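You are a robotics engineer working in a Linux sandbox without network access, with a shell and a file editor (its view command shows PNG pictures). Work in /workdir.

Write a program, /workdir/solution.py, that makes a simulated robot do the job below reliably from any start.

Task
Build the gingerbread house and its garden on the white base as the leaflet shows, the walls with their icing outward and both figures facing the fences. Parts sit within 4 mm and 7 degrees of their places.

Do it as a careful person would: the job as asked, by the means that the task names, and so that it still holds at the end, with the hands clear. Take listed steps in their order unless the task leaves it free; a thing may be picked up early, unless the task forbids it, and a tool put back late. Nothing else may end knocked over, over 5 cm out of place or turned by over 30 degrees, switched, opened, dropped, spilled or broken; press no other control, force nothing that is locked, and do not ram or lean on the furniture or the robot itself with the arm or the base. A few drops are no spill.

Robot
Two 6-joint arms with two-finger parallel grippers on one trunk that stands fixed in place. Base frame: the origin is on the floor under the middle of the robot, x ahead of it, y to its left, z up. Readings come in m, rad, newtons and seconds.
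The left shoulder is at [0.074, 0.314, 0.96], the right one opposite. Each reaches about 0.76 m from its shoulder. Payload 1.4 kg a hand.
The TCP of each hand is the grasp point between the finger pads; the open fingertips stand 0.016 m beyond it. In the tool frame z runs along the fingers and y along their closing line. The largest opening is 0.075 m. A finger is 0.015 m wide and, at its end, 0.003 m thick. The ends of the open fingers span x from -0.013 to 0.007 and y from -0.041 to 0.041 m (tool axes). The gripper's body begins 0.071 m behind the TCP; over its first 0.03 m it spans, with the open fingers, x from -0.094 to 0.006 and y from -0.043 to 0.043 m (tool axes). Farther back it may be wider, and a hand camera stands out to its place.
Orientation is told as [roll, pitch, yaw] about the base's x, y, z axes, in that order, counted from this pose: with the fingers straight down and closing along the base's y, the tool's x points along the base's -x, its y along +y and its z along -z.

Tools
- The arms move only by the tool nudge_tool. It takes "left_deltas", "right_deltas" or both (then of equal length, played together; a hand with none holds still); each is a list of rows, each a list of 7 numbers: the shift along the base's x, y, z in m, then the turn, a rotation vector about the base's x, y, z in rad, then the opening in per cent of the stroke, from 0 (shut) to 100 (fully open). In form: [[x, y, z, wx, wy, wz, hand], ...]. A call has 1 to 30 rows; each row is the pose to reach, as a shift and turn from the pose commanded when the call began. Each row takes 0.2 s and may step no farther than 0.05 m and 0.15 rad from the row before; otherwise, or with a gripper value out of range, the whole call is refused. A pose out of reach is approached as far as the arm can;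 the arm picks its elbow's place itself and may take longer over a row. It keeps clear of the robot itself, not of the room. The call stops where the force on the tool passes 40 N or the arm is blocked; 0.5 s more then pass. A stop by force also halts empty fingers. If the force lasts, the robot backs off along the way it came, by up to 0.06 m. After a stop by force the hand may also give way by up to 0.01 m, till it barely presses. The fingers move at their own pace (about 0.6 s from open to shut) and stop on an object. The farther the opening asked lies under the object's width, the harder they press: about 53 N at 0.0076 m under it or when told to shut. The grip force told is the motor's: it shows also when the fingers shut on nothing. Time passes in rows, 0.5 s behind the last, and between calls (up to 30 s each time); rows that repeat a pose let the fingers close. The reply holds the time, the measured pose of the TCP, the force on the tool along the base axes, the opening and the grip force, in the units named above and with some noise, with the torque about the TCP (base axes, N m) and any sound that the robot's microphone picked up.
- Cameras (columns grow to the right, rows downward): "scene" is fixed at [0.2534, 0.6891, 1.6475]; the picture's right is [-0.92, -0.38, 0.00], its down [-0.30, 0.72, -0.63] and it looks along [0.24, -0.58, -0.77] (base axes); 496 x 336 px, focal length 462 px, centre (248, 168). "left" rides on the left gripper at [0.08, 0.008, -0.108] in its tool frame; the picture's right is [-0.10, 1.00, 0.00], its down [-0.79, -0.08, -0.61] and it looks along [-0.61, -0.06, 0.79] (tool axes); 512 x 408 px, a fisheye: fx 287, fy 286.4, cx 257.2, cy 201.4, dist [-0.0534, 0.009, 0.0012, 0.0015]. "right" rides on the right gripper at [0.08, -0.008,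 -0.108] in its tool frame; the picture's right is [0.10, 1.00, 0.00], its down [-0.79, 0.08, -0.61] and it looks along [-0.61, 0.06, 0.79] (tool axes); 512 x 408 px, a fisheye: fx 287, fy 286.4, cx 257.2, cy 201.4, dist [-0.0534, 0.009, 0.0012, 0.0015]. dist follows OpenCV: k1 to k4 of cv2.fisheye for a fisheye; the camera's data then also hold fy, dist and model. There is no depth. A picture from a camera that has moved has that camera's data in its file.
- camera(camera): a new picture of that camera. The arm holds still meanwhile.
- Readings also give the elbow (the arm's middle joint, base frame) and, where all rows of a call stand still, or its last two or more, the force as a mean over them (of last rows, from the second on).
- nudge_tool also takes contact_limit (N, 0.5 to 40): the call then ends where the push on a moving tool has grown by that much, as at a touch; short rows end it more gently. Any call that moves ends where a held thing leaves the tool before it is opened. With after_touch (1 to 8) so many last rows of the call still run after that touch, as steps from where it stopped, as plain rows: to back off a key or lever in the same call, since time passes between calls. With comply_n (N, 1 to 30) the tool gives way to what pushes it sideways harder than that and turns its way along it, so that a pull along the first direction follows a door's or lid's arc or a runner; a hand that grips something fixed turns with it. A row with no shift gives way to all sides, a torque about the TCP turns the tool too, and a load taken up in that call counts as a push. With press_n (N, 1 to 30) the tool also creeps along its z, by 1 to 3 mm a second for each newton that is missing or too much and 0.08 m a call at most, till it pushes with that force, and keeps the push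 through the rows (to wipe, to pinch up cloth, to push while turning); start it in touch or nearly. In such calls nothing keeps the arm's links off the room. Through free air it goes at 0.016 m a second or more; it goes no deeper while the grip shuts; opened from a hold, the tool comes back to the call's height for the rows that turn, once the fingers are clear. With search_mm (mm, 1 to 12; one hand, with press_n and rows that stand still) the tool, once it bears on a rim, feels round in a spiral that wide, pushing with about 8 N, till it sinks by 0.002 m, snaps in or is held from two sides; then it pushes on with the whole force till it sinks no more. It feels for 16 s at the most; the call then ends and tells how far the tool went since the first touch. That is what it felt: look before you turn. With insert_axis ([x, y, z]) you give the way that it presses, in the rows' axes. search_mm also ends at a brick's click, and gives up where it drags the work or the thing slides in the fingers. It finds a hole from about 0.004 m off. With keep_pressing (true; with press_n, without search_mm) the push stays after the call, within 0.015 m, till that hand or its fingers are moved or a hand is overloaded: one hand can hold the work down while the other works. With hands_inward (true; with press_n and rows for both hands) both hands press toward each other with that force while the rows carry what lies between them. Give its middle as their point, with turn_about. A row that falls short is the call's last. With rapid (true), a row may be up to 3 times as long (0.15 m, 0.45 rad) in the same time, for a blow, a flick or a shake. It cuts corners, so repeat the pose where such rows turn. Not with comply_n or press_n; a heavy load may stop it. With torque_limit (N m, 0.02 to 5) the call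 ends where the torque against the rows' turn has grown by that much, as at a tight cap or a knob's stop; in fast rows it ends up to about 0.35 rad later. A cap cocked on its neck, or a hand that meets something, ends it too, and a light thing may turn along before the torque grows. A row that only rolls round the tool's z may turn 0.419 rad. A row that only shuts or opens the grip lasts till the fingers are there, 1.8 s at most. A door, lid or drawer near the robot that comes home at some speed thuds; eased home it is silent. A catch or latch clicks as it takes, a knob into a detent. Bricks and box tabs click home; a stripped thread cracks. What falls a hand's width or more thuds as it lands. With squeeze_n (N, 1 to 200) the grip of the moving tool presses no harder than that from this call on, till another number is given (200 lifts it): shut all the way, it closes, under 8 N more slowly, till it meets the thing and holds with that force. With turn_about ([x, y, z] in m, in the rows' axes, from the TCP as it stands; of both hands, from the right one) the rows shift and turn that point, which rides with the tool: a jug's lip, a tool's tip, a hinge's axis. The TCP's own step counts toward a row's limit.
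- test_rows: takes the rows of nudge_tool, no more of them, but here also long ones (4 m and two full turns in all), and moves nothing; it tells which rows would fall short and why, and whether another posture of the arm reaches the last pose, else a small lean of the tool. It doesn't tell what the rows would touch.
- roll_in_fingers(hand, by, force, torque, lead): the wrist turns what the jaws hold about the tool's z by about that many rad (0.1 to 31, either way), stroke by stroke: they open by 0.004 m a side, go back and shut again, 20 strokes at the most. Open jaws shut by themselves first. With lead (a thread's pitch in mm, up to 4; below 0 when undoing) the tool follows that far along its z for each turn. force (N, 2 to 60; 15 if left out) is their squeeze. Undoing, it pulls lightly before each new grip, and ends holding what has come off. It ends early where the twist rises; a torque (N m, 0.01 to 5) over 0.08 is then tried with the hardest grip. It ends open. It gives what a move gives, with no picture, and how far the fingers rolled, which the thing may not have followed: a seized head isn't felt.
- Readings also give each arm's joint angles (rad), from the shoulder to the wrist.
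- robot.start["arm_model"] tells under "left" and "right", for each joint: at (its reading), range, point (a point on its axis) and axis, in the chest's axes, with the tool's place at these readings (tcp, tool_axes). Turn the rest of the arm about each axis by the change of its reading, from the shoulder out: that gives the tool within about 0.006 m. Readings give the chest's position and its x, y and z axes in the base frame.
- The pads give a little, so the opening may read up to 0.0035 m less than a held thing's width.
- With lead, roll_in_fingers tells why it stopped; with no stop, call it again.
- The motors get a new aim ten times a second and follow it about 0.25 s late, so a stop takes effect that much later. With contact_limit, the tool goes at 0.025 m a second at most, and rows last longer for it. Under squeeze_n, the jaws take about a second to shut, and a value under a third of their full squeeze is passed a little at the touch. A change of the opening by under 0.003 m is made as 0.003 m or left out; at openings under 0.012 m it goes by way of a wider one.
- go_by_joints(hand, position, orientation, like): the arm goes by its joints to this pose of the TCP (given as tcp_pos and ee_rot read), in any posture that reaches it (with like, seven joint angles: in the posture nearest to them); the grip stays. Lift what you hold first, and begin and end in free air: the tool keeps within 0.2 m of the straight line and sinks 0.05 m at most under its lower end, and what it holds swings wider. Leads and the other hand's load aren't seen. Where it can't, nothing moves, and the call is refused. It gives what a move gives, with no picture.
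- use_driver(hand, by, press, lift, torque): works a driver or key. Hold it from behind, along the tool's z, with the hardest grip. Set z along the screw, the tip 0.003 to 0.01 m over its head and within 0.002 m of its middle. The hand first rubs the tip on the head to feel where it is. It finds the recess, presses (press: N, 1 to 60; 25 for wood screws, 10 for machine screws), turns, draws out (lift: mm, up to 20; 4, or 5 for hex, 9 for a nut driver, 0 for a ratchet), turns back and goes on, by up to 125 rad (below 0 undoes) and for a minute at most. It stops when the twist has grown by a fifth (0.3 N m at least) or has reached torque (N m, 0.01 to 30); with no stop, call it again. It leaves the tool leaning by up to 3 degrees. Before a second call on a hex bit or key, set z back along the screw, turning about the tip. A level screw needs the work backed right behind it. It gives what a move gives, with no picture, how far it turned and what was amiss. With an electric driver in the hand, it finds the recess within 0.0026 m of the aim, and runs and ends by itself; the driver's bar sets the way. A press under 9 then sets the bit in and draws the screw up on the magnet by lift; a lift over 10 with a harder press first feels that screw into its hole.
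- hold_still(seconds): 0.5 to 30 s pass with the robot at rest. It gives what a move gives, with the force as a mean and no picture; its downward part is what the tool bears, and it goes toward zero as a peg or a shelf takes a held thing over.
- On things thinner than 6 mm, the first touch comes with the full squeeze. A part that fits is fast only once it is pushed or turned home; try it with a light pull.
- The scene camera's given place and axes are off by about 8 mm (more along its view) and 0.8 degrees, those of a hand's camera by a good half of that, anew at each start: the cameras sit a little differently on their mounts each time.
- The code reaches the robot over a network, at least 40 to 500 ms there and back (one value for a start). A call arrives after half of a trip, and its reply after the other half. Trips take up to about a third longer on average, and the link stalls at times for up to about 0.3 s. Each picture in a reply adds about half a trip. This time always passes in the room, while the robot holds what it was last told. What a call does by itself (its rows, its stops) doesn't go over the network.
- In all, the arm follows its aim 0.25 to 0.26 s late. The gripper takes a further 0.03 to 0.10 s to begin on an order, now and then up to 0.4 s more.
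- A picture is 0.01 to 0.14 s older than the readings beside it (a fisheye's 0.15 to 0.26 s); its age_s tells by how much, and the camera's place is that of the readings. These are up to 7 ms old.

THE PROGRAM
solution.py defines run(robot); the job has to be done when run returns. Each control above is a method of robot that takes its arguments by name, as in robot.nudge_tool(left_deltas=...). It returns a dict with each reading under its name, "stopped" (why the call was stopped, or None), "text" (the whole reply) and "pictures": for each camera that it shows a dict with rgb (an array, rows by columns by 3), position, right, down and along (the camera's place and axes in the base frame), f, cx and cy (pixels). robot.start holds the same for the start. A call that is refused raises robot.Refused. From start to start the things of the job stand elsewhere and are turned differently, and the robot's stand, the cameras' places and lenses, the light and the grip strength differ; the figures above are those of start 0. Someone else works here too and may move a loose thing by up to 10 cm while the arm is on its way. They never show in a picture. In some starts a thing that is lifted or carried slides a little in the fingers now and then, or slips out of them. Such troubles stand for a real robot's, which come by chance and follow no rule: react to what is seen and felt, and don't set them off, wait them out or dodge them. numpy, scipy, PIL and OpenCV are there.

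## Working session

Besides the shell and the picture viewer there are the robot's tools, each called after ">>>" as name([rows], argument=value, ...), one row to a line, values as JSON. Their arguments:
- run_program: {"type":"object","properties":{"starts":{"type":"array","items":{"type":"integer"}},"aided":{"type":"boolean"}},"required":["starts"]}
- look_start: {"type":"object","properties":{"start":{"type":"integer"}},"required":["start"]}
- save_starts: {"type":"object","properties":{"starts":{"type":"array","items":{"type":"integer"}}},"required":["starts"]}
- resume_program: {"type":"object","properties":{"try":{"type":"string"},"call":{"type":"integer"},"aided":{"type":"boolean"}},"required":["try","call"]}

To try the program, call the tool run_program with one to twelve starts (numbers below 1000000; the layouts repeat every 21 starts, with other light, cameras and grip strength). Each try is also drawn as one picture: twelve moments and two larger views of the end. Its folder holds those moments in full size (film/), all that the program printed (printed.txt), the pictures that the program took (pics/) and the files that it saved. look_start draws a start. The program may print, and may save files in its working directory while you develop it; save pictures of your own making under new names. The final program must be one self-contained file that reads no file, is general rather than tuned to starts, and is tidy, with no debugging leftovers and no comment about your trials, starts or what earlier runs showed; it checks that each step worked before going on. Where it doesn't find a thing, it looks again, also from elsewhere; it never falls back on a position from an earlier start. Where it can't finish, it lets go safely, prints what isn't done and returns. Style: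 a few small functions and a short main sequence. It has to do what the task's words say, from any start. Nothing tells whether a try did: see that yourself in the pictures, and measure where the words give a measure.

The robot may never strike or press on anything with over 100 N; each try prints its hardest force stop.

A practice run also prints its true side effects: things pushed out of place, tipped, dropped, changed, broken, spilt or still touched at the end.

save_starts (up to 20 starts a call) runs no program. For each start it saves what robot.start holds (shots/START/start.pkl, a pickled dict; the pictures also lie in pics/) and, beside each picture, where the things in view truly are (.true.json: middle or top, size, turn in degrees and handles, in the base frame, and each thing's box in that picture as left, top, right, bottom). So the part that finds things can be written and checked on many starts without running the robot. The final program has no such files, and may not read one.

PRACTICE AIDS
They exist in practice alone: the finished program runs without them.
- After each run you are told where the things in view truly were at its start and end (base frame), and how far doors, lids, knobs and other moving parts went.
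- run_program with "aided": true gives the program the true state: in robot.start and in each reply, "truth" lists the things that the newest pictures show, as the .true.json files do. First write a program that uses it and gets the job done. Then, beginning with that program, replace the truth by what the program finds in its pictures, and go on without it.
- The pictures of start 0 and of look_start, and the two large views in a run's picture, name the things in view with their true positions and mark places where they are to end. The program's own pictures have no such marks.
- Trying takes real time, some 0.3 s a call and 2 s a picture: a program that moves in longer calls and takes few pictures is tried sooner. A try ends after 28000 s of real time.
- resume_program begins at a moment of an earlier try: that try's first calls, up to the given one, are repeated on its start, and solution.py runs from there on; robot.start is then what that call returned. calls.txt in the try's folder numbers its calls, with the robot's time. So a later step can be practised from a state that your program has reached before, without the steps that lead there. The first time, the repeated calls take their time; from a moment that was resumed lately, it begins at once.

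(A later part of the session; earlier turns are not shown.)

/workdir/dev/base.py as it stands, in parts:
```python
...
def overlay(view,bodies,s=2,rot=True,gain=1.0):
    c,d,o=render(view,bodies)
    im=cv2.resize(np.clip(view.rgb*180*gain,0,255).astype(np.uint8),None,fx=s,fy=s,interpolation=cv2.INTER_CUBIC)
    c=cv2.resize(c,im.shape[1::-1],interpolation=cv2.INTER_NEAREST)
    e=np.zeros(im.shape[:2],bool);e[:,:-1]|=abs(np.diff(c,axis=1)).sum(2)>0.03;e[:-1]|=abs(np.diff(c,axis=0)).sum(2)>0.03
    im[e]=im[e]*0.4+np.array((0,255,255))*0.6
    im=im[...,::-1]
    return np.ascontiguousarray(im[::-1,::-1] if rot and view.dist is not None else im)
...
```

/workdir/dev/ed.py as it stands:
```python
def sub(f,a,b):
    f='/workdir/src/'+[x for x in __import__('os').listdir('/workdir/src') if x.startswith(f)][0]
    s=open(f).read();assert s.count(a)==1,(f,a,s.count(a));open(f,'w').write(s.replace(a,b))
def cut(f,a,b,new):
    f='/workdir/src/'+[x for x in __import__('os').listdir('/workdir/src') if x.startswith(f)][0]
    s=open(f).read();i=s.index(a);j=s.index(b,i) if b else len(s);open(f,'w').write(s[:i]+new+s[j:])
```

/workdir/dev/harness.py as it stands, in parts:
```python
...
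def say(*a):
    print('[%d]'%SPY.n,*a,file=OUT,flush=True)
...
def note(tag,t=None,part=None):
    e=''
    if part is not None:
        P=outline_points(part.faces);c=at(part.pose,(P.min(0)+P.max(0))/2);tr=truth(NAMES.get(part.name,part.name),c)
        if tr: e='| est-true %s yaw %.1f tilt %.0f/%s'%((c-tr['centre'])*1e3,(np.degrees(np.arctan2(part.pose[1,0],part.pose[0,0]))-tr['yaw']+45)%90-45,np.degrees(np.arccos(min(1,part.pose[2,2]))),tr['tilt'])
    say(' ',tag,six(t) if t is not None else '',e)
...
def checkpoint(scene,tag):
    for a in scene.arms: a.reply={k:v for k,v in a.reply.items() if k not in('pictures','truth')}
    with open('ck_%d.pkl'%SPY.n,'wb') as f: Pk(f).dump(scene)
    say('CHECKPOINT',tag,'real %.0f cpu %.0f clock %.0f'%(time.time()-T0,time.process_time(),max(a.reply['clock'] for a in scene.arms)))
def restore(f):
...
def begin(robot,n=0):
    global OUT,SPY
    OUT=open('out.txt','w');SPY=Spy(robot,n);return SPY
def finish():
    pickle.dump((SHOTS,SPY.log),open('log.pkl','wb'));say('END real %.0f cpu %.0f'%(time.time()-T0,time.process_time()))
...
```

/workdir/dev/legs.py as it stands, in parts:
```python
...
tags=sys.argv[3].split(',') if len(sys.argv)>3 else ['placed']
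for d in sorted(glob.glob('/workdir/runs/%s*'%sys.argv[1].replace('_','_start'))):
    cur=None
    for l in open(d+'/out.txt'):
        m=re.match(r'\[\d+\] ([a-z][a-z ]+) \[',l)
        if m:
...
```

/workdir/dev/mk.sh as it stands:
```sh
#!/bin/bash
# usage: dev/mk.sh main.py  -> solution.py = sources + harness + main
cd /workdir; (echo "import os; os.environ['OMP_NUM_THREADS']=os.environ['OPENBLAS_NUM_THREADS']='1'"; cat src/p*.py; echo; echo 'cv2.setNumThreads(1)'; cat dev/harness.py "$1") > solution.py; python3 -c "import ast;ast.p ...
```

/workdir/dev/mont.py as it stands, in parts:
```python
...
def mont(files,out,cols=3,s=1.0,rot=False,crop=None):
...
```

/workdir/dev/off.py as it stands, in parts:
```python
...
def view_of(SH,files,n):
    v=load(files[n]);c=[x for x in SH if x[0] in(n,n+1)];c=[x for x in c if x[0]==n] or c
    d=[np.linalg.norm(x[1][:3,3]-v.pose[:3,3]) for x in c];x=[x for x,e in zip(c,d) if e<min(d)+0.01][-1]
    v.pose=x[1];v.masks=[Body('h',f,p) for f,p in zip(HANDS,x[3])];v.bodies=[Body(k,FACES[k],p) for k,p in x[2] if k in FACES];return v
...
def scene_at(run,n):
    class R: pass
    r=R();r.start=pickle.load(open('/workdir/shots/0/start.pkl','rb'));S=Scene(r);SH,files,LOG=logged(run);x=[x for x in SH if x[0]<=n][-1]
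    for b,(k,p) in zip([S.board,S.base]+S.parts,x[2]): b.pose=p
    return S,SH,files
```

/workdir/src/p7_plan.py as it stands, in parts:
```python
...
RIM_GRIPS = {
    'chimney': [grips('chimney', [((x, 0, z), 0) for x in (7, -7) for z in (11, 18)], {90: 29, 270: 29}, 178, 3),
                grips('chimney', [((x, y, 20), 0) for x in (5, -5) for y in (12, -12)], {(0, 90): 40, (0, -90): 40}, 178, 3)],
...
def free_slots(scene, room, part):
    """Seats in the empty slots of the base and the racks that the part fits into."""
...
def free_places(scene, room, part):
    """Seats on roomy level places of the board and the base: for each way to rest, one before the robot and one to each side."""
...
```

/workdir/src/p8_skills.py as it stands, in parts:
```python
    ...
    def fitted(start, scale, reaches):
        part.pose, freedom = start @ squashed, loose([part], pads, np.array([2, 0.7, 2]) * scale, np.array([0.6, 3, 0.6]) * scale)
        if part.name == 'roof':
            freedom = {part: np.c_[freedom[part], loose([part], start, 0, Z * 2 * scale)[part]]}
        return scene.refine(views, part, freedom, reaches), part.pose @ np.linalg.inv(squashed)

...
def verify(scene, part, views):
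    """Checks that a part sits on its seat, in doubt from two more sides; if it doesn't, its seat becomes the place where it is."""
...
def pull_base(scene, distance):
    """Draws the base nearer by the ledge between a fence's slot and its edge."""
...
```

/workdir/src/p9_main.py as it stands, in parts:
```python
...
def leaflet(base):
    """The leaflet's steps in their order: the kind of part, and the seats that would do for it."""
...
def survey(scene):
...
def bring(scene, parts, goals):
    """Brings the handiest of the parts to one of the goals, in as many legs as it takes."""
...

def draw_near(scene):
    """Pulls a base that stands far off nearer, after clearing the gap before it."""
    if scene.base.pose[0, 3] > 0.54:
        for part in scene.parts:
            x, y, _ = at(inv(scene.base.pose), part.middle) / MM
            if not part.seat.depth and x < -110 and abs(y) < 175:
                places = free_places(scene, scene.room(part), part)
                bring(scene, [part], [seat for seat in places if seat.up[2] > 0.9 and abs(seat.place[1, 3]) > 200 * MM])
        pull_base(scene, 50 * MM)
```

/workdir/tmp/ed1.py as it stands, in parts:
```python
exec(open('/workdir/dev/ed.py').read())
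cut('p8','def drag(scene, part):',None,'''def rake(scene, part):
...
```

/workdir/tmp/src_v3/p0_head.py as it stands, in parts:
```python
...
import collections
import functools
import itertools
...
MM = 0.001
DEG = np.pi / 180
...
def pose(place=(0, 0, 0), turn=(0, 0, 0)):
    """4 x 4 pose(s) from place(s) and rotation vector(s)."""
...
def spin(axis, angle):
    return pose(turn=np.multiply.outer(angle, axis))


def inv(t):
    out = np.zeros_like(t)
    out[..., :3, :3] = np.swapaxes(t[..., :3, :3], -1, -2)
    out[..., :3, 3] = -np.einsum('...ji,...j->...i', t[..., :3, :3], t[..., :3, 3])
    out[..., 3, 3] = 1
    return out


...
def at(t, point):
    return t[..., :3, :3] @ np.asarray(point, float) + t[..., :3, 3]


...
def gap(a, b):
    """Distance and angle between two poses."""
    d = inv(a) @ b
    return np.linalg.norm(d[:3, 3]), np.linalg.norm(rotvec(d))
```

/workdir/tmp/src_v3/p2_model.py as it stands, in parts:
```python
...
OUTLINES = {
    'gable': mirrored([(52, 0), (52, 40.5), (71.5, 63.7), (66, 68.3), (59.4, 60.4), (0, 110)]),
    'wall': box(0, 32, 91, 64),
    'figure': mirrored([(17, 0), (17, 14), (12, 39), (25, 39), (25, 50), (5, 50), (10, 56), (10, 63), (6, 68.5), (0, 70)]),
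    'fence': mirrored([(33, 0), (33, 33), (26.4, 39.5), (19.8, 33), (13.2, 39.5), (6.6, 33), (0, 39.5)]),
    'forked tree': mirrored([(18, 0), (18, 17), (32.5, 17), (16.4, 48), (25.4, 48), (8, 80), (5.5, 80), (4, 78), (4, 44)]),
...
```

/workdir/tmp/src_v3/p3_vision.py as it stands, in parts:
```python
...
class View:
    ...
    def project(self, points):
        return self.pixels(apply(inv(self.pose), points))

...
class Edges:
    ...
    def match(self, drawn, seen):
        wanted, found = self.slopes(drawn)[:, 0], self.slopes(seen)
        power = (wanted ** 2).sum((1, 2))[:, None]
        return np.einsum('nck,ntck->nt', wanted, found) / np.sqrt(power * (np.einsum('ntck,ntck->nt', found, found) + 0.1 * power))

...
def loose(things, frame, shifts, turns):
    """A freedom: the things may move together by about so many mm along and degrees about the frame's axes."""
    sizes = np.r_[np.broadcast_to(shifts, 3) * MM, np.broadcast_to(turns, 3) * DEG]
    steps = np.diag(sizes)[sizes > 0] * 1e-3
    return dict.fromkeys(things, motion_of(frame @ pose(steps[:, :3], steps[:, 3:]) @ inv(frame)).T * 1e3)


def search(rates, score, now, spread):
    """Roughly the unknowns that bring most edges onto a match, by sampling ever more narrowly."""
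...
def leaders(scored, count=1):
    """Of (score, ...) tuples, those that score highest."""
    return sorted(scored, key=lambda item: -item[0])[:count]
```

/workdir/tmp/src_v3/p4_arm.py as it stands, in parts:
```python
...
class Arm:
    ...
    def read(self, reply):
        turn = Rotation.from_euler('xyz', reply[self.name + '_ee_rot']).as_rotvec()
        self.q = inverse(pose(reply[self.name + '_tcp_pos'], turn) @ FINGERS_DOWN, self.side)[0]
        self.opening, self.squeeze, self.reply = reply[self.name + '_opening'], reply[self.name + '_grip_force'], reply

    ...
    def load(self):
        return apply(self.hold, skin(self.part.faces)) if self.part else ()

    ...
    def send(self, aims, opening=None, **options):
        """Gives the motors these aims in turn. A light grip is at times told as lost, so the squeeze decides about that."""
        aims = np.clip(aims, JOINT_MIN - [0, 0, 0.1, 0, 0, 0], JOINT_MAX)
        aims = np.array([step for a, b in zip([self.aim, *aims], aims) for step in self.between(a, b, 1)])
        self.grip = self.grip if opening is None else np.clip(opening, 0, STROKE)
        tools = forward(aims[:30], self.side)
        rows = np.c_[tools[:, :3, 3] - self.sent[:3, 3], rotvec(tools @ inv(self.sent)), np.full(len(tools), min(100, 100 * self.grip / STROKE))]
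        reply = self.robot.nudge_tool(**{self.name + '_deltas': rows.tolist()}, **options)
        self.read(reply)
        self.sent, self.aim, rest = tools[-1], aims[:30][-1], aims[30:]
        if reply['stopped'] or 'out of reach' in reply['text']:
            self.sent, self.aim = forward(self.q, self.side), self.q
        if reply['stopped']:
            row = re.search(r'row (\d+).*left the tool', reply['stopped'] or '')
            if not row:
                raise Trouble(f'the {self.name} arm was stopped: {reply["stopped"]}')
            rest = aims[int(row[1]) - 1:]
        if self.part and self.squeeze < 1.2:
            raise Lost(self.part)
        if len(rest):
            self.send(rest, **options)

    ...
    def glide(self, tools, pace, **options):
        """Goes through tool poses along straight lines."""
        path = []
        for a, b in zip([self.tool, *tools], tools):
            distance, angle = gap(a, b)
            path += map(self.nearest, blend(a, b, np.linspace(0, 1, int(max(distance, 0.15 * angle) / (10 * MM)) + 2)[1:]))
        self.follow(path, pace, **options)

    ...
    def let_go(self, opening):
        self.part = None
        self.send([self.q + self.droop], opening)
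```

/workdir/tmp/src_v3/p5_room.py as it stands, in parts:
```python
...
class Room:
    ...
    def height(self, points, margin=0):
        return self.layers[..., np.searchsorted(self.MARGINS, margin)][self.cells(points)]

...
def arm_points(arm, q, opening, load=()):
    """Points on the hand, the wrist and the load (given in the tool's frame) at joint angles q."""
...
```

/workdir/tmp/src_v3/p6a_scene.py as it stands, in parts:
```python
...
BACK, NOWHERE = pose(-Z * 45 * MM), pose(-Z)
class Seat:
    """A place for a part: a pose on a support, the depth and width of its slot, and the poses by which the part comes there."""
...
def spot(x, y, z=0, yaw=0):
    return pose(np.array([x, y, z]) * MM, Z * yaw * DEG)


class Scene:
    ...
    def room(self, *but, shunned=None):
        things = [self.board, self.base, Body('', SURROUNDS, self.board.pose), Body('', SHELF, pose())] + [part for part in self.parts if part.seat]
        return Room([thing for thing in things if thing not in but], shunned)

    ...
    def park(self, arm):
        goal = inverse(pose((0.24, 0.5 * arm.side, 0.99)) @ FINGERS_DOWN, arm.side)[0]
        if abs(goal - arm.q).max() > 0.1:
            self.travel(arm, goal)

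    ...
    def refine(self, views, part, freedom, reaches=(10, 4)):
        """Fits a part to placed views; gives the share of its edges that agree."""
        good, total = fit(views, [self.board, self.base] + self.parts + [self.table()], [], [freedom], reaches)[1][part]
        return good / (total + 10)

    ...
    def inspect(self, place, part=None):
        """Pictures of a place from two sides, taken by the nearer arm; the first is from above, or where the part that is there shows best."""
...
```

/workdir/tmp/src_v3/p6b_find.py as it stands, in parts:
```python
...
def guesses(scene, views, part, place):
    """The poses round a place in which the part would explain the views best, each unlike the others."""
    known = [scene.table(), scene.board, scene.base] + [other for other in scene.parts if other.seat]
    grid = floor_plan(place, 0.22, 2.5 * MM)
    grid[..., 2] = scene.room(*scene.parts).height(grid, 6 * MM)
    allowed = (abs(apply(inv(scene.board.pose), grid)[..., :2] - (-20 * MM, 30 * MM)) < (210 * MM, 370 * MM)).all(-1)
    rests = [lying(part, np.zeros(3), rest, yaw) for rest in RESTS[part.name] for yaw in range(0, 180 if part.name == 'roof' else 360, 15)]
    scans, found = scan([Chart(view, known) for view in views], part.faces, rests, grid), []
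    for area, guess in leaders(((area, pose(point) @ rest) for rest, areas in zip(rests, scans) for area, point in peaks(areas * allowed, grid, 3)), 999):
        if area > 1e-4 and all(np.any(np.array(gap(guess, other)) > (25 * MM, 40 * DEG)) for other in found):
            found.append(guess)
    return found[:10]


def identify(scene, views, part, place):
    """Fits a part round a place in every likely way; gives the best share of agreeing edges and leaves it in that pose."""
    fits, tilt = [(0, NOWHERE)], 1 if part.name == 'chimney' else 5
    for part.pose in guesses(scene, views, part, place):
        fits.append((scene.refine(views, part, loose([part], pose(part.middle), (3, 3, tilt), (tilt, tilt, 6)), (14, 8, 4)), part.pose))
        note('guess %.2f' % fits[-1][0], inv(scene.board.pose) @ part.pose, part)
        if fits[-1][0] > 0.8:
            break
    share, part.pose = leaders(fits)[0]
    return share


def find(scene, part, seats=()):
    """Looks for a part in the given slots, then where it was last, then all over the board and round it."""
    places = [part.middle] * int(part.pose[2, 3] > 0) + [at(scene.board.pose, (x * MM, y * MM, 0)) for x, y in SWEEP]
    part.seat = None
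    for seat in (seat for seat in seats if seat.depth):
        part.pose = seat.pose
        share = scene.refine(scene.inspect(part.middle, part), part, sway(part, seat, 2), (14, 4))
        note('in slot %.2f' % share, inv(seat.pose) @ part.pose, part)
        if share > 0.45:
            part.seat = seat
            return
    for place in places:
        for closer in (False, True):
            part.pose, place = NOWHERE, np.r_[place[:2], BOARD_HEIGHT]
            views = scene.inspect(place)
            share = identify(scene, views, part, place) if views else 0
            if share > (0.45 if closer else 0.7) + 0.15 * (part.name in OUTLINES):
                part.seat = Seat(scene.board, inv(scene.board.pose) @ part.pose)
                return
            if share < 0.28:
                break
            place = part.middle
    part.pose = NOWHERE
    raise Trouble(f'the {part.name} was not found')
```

```bash
cd /workdir; cat > tmp/ed2.py <<'E'
exec(open('/workdir/dev/ed.py').read())
sub('p7','{90: 29, 270: 29}','{90: 30, 270: 30}')
sub('p6b',"""        if area > 1e-4 and all(np.any(np.array(gap(guess, other)) > (25 * MM, 40 * DEG)) for other in found):
            found.append(guess)
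    return found[:10]
""","""        twins = [guess] + [guess @ spin(Z, np.pi)] * (part.name not in OUTLINES)
        if area > 1e-4 and all(np.any(np.array(gap(twin, other)) > (25 * MM, 40 * DEG)) for other in found for twin in twins):
            found.append(guess)
    return found[:8]
""")
cut('p6b','    fits, tilt = [(0, NOWHERE)]','def find(','''    def fitted(guess):
        part.pose, tilt = guess, 1 if part.name == 'chimney' else 5
        share = scene.refine(views, part, loose([part], pose(part.middle), (3, 3, tilt), (tilt, tilt, 6)), (14, 8, 4))
        note('guess %.2f' % share, inv(scene.board.pose) @ part.pose, part)
        return share, part.pose

    best = 0, NOWHERE
    for guess in guesses(scene, views, part, place):
        best = leaders([best, fitted(guess)])[0] if best[0] < 0.8 else best
    if part.name == 'chimney' and 0.15 < best[0] < 0.8:
        turns = [spin(Z, np.pi / 2), spin(X, np.pi), spin(X, np.pi) @ spin(Z, np.pi / 2)]
        best = leaders([best] + [fitted(best[1] @ spot(0, 0, 20) @ turn @ spot(0, 0, -20)) for turn in turns])[0]
    share, part.pose = best
    return share


''')
E
python3 tmp/ed2.py; for r in 12 15; do grep -n 'guess\|FOUND\|CHECK' runs/037_start$r/out.txt | awk '{print $1}' | cut -d: -f2 | uniq -c | tr '\n' ' '; echo; done; cat tmp/e4.py; grep 'look' runs/037_start12/out.txt | cut -c1-40 | tr '\n' ' '
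```

```text
      1 [27]       1 [31]       1 [35]       2 [39]       4 [43]      10 [47]      14 [51]      10 [67]      10 [71]       7 [83]      10 [87]       6 [94]       6 [113] 
      1 [28]       1 [32]       1 [36]       4 [45]      10 [51]      11 [55]       9 [71]       4 [80]      11 [87]      10 [101]      11 [105] 
# averaged rectified faces of a plate: e4.py name
exec(open('/workdir/dev/holds.py').read())
name=sys.argv[1];acc={};last=None;O=OUTLINES[name];H=O[:,1].max();W=O[:,0].max()+6;k=8
for r,n,part,V,B,c,tilt,lg in events('036','hold',[name]):
    if last==r and n-ln<6 or tilt>10: continue
    last,ln=r,n;part.pose=pose(Z*(c-at(lg,(0,0,round(H)/2*MM)))[2])@lg;v=V[-1];P=part.pose;s=np.sign((inv(P)@v.pose)[0,3])
    if abs(unit((inv(P)@v.pose)[:3,3]-(0,0,H/2*MM))[0])<0.55: continue
    A,Bz=np.meshgrid(np.arange(-W,W,1/k),np.arange(H+6,-4,-1/k));pts=apply(P,np.dstack([0*A+s*3.7,A,Bz])*MM)
    uv=v.project(pts);_,dep,own=render(v,[part]+[b for b in B[2:] if b is not part]+v.masks);im=sample(v.rgb,uv)
    o=sample(own[::2,::2].astype(np.float32),uv);ok=o<=0.1;m=abs(o)<.1
    if m.sum()<100: continue
    im=im/np.median(im[m].sum(-1))
    a=acc.setdefault(s,[0,0,0]);a[0]=a[0]+im*ok[...,None];a[1]=a[1]+ok[...,None]*1.;a[2]+=1
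ims=[]
for s,a in acc.items():
    im=np.clip(a[0]/np.maximum(a[1],1)*300,0,255).astype(np.uint8)[...,::-1].copy();ov=im.copy()
    for f in SHAPES[name]:
        if f.normal[0]*s>.9: cc=f.corners[0];cv2.polylines(ov,[np.round(np.c_[cc[:,1]+W,H+6-cc[:,2]]*k).astype(np.int32)],True,(255,255,0),1)
    ims.append(cv2.addWeighted(im,.4,ov,.6,0));print(s,a[2])
cv2.imwrite('/workdir/tmp/%s.png'%sys.argv[2],np.hstack(ims))
[9]   look [540 545] [397 427]   [12]   look [470 480] [291 321]   [14]   look [525 528] [191 232]   [16]   look [434 436] [274 305]   [20]   look [746 749] [353 384]   [22]   look [376 417] [216 351]   [24]   look [630 637] [ 83 155]   [27]   look [516 590] [213 290]   [29]   look [222 290] [208 296]   [31]   look [227 234] [210 323]   [33]   look [120 181] [214 362]   [35]   look [194 196] [162 255]   [37]   look [102 187] [197 285]   [39]   look [216 227] [154 235]   [41]   look [665 665] [434 456]   [43]   look [395 438] [329 349]   [45]   look [359 363] [183 209]   [47]   look [150 227] [135 163]   [49]   look [296 306] [170 212]   [51]   look [232 291] [169 204]   [65]   look [401 405] [155 187]   [67]   look [352 353] [125 132]   [69]   look [299 300] [139 158]   [71]   look [286 293] [86 87]   [73]   look [ 63 126] [221 318]   [75]   look [241 245] [218 261]   [77]   look [573 573] [307 327]   [79]   look [428 452] [603 694]   [81]   look [341 342] [148 171]   [83]   look [304 304] [110 113]   [85]   look [570 572] [368 400]   [87]   look [563 574] [100 155]   [92]   look [436 498] [331 382]   [94]   look [86 92] [412 629]   [96]   look [77 91] [301 322]   [98]   look [501 523] [110 110]   [101]   look [249 271] [442 483]   [103]   look [109 124] [663 729]   [106]   look [383 388] [419 450]   [108]   look [172 192] [571 618]   [111]   look [318 318] [269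 297]   [113]   look [232 280] [226 303]   [115]   look [8 8] [335 372]   [117]   look [56 64] [384 475]   
```

```bash
cd /workdir; cat > tmp/f2.py <<'E'
exec(open('/workdir/dev/off.py').read())
run=sys.argv[1];ims=[]
for pr in sys.argv[2:]:
    ns=list(map(int,pr.split(',')))
    S,SH,files=scene_at(run,ns[-1]);V=[view_of(SH,files,n) for n in ns];p=S.parts[13]
    for q in S.parts[11:13]: q.seat=Seat(S.board,pose())
    p.pose=NOWHERE;L=[]
    def note(tag,t,part): L.append(tag[6:])
    place=at(S.board.pose,np.array({'037_12':(.174,-.135,0),'037_15':(.175,-.191,0)}[run]));t0=time.time()
    sh=identify(S,V,p,place)
    print(ns,'%.2f'%sh,at(inv(S.board.pose),p.middle)*1e3,p.pose[2,:3],' '.join(L),'%.0fs'%(time.time()-t0))
    for v in V:
        u=v.project(place[None])[0].astype(int);im=overlay(v,[S.board,S.base]+S.parts,3,False);x,y=u*3
        im=cv2.copyMakeBorder(im,150,150,150,150,0)[y:y+300,x:x+300];ims.append(im[::-1,::-1])
cv2.imwrite('tmp/a.png',mont(ims,4) if len(ims)>4 else np.hstack(ims))
E
cat dev/mont.py | head -20; python3 tmp/f2.py 037_12 41,43 45,47 49,51 65,67 69,71 81,83
```

```text
import sys,cv2,numpy as np,glob
def mont(files,out,cols=3,s=1.0,rot=False,crop=None):
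    ims=[]
    for f in files:
        im=cv2.imread(f) if isinstance(f,str) else f
        if crop: im=im[crop[1]:crop[3],crop[0]:crop[2]]
        if rot: im=im[::-1,::-1]
        im=cv2.resize(im,None,fx=s,fy=s,interpolation=cv2.INTER_CUBIC if s>1 else cv2.INTER_AREA)
        if isinstance(f,str): cv2.putText(im,f.split('/')[-1][:-4],(5,15),0,0.5,(0,255,255),1)
        ims.append(im)
    h=max(i.shape[0] for i in ims);w=max(i.shape[1] for i in ims)
    ims=[cv2.copyMakeBorder(i,0,h-i.shape[0],0,w-i.shape[1],0) for i in ims]
    while len(ims)%cols: ims.append(ims[0]*0)
    cv2.imwrite(out,np.vstack([np.hstack(ims[i:i+cols]) for i in range(0,len(ims),cols)]))
if __name__=='__main__':
    mont(sys.argv[5:],sys.argv[1],int(sys.argv[2]),float(sys.argv[3]),sys.argv[4]=='1')
[41, 43] 0.00 [ -551.5    21.2 -1732. ] [0. 0. 1.]  3s
[45, 47] 0.54 [ 173.9 -136.8    2.9] [ 1. -0.  0.] 0.14 0.32 0.16 0.29 0.11 0.11 0.13 0.09 0.54 0.26 0.20 13s
[49, 51] 0.62 [ 174.  -136.1    2.5] [1. 0. 0.] 0.24 0.53 0.20 0.34 0.09 0.11 0.09 0.07 0.62 0.35 0.30 10s
[65, 67] 0.65 [ 167.5 -137.1    2. ] [-1. -0.  0.] 0.48 0.27 0.23 0.65 0.23 0.19 0.12 0.11 0.50 0.29 0.28 12s
[69, 71] 0.53 [ 167.3 -136.8    2.4] [ 1. -0.  0.] 0.21 0.38 0.09 0.06 0.21 0.11 0.08 0.53 0.13 0.14 11s
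[81, 83] 0.23 [ 152.7 -125.3    8.5] [-0. -0. -1.] 0.09 0.10 0.15 0.18 0.22 0.23 0.17 0.16 9sTraceback (most recent call last):
  File "/workdir/tmp/f2.py", line 15, in <module>
    cv2.imwrite('tmp/a.png',mont(ims,4) if len(ims)>4 else np.hstack(ims))
                            ~~~~^^^^^^^
  File "/workdir/dev/mont.py", line 14, in mont
    cv2.imwrite(out,np.vstack([np.hstack(ims[i:i+cols]) for i in range(0,len(ims),cols)]))
    ~~~~~~~~~~~^^^^^^^^^^^^^^^^^^^^^^^^^^^^^^^^^^^^^^^^^^^^^^^^^^^^^^^^^^^^^^^^^^^^^^^^^^^
cv2.error: OpenCV(4.12.0) :-1: error: (-5:Bad argument) in function 'imwrite'
> Overload resolution failed:
>  - Expected 'filename' to be a str or path-like object
>  - Expected 'filename' to be a str or path-like object
```

```bash
cd /workdir; sed -i "s#^cv2.imwrite('tmp/a.png'.*#mont(ims,'tmp/a.png',4)#" tmp/f2.py; python3 tmp/f2.py 037_12 45,47 49,51 69,71 81,83 >/dev/null
```

```text
(no output)
```

View /workdir/tmp/a.png

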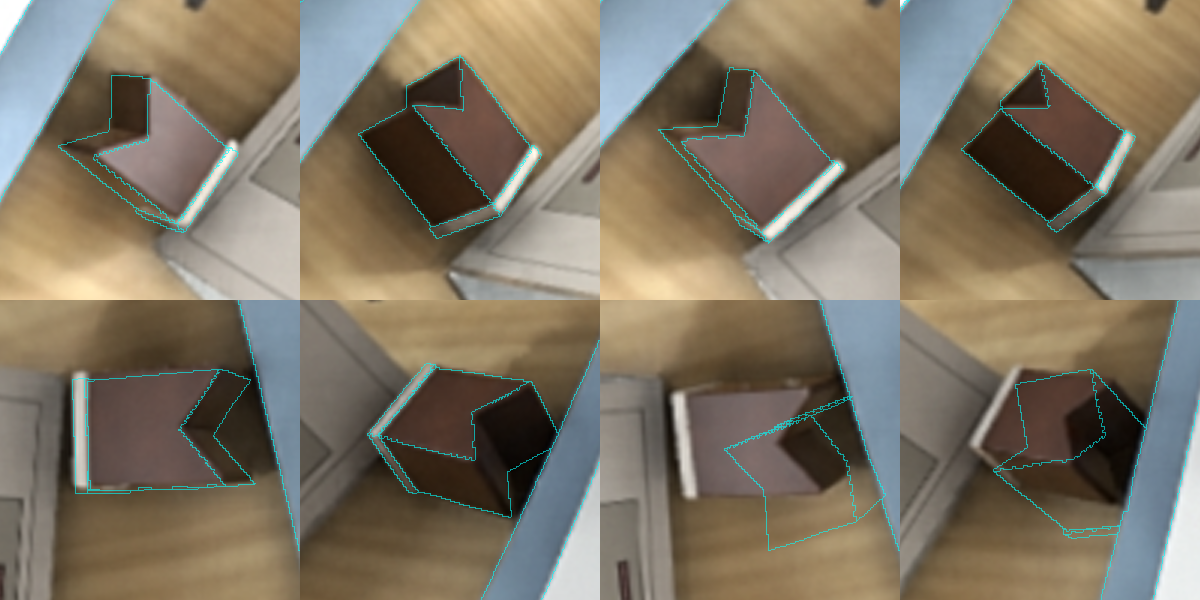

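```bash
cd /workdir; cat > tmp/ed3.py <<'E'
exec(open('/workdir/dev/ed.py').read())
sub('p6b',"    for place in places:\n","    for place in places[:1] + places * 2:\n")
sub('p6b',"if share < 0.28:","if share < 0.21:")
cut('p9','def draw_near(',None,'''def draw_near(scene):
    """Pulls a base that stands far off nearer, after clearing the gap before it."""
    if scene.base.pose[0, 3] > 0.54:
        for part in scene.parts:
            x, y, _ = at(inv(scene.base.pose), part.middle) / MM
            if not part.seat.depth and x < -110 and abs(y) < 175:
                places = free_places(scene, scene.room(part), part)
                bring(scene, [part], [seat for seat in places if seat.up[2] > 0.9 and abs(seat.place[1, 3]) > 200 * MM])
        pull_base(scene, 50 * MM)


def audit(scene, built):
    """Looks over the parts that stand free once more, and puts back any that has shifted."""
    views = {}
    for part, goals in built.items():
        if part.name not in ('gable', 'wall', 'forked tree'):
            corner = at(scene.base.pose, np.array([-30, 80 * np.sign(part.seat.place[1, 3] + MM), 50]) * MM)
            side = corner[1] > scene.base.pose[1, 3]
            views[side] = views.get(side) or scene.inspect(corner)
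            try:
                verify(scene, part, views[side])
            except Lost:
                find(scene, part, goals)
            if part.seat not in goals:
                views.clear()
                bring(scene, [part], goals)


def withdraw(scene, arm):
    """Sets down what the hand still holds, and takes the arm out of the way."""
    with contextlib.suppress(Trouble):
        if arm.part:
            bring(scene, [arm.part], free_slots(scene, scene.room(), arm.part) + free_places(scene, scene.room(), arm.part))
    with contextlib.suppress(Trouble):
        if arm.part:
            points = arm_points(arm, arm.q, arm.opening, arm.load())
            arm.glide([pose(-Z * max(0, (points[:, 2] - scene.room().height(points)).min())) @ arm.tool], 0.15)
            arm.let_go(arm.opening + 20 * MM)
            arm.glide([arm.tool @ BACK], 0.3)
        scene.park(arm)
''')
sub('p0','import functools','import contextlib\nimport functools')
E
python3 tmp/ed3.py; cat > dev/m6.py <<'E'
def run(robot):
    robot=begin(robot)
    try:
        S=Scene(robot);built={}
        try:
            survey(S);checkpoint(S,'found')
            for p in S.parts[11:]: note('FOUND '+p.name,inv(S.board.pose)@p.pose,p)
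            draw_near(S);checkpoint(S,'near')
            for kind,goals in leaflet(S.base):
                built[bring(S,[p for p in S.parts if p.name==kind and p not in built],goals)]=goals
            say('AUDIT');audit(S,built)
        except Trouble as e: say('NOT DONE',e)
        for a in S.arms: withdraw(S,a)
        checkpoint(S,'end')
    except Exception: say(traceback.format_exc())
    finally: finish()
E
cat > dev/sum.py <<'E'
# usage: sum.py run  ; short summary of each start of a run
import sys,glob,re
for d in sorted(glob.glob('/workdir/runs/%s*'%sys.argv[1].replace('_','_start'))):
    try: L=open(d+'/out.txt').read().split('\n')
    except Exception: print(d,'no out');continue
    st=int(d.split('start')[1]);ck=[l for l in L if 'CHECKPOINT' in l]
    print('==',d.split('/')[-1],'layout',st%21,'legs',sum('CHECKPOINT put' in l for l in L),'hovers',sum(' hover ' in l for l in L),ck[-1].split('CHECKPOINT')[1] if ck else '')
    cur='';hov=0
    for i,l in enumerate(L):
        m=re.match(r'\[\d+\] ([a-z][a-z ]+) \[',l)
        if m: cur=m[1];hov=0
        if 'AUDIT' in l: cur='audit'
        hov+=' hover ' in l
        if 'CHECKPOINT put' in l and hov>3: print('   ',cur,l.split()[0],'hovers',hov)
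        p=re.search(r'pinch .* > ([\d.]+) mm ([\d.]+) N ([\d.]+) s',l);o=re.search(r'placed ([\d.]+) off ([\d.]+)',l)
        if any(k in l for k in('MISHAP','TROUBLE','Error','NOT DONE','rake')) or 'STOPPED' in l and 'left the tool' not in l or p and (float(p[2])<2.2 or float(p[2])>6.9 and float(p[1])<20 and cur not in('stick','chimney','')) or o and (float(o[1])<=.35 or float(o[2])>=.75): print('   ',cur,re.sub(' +',' ',l)[:130])
E
dev/mk.sh dev/m6.py
```

```text
(no output)
```

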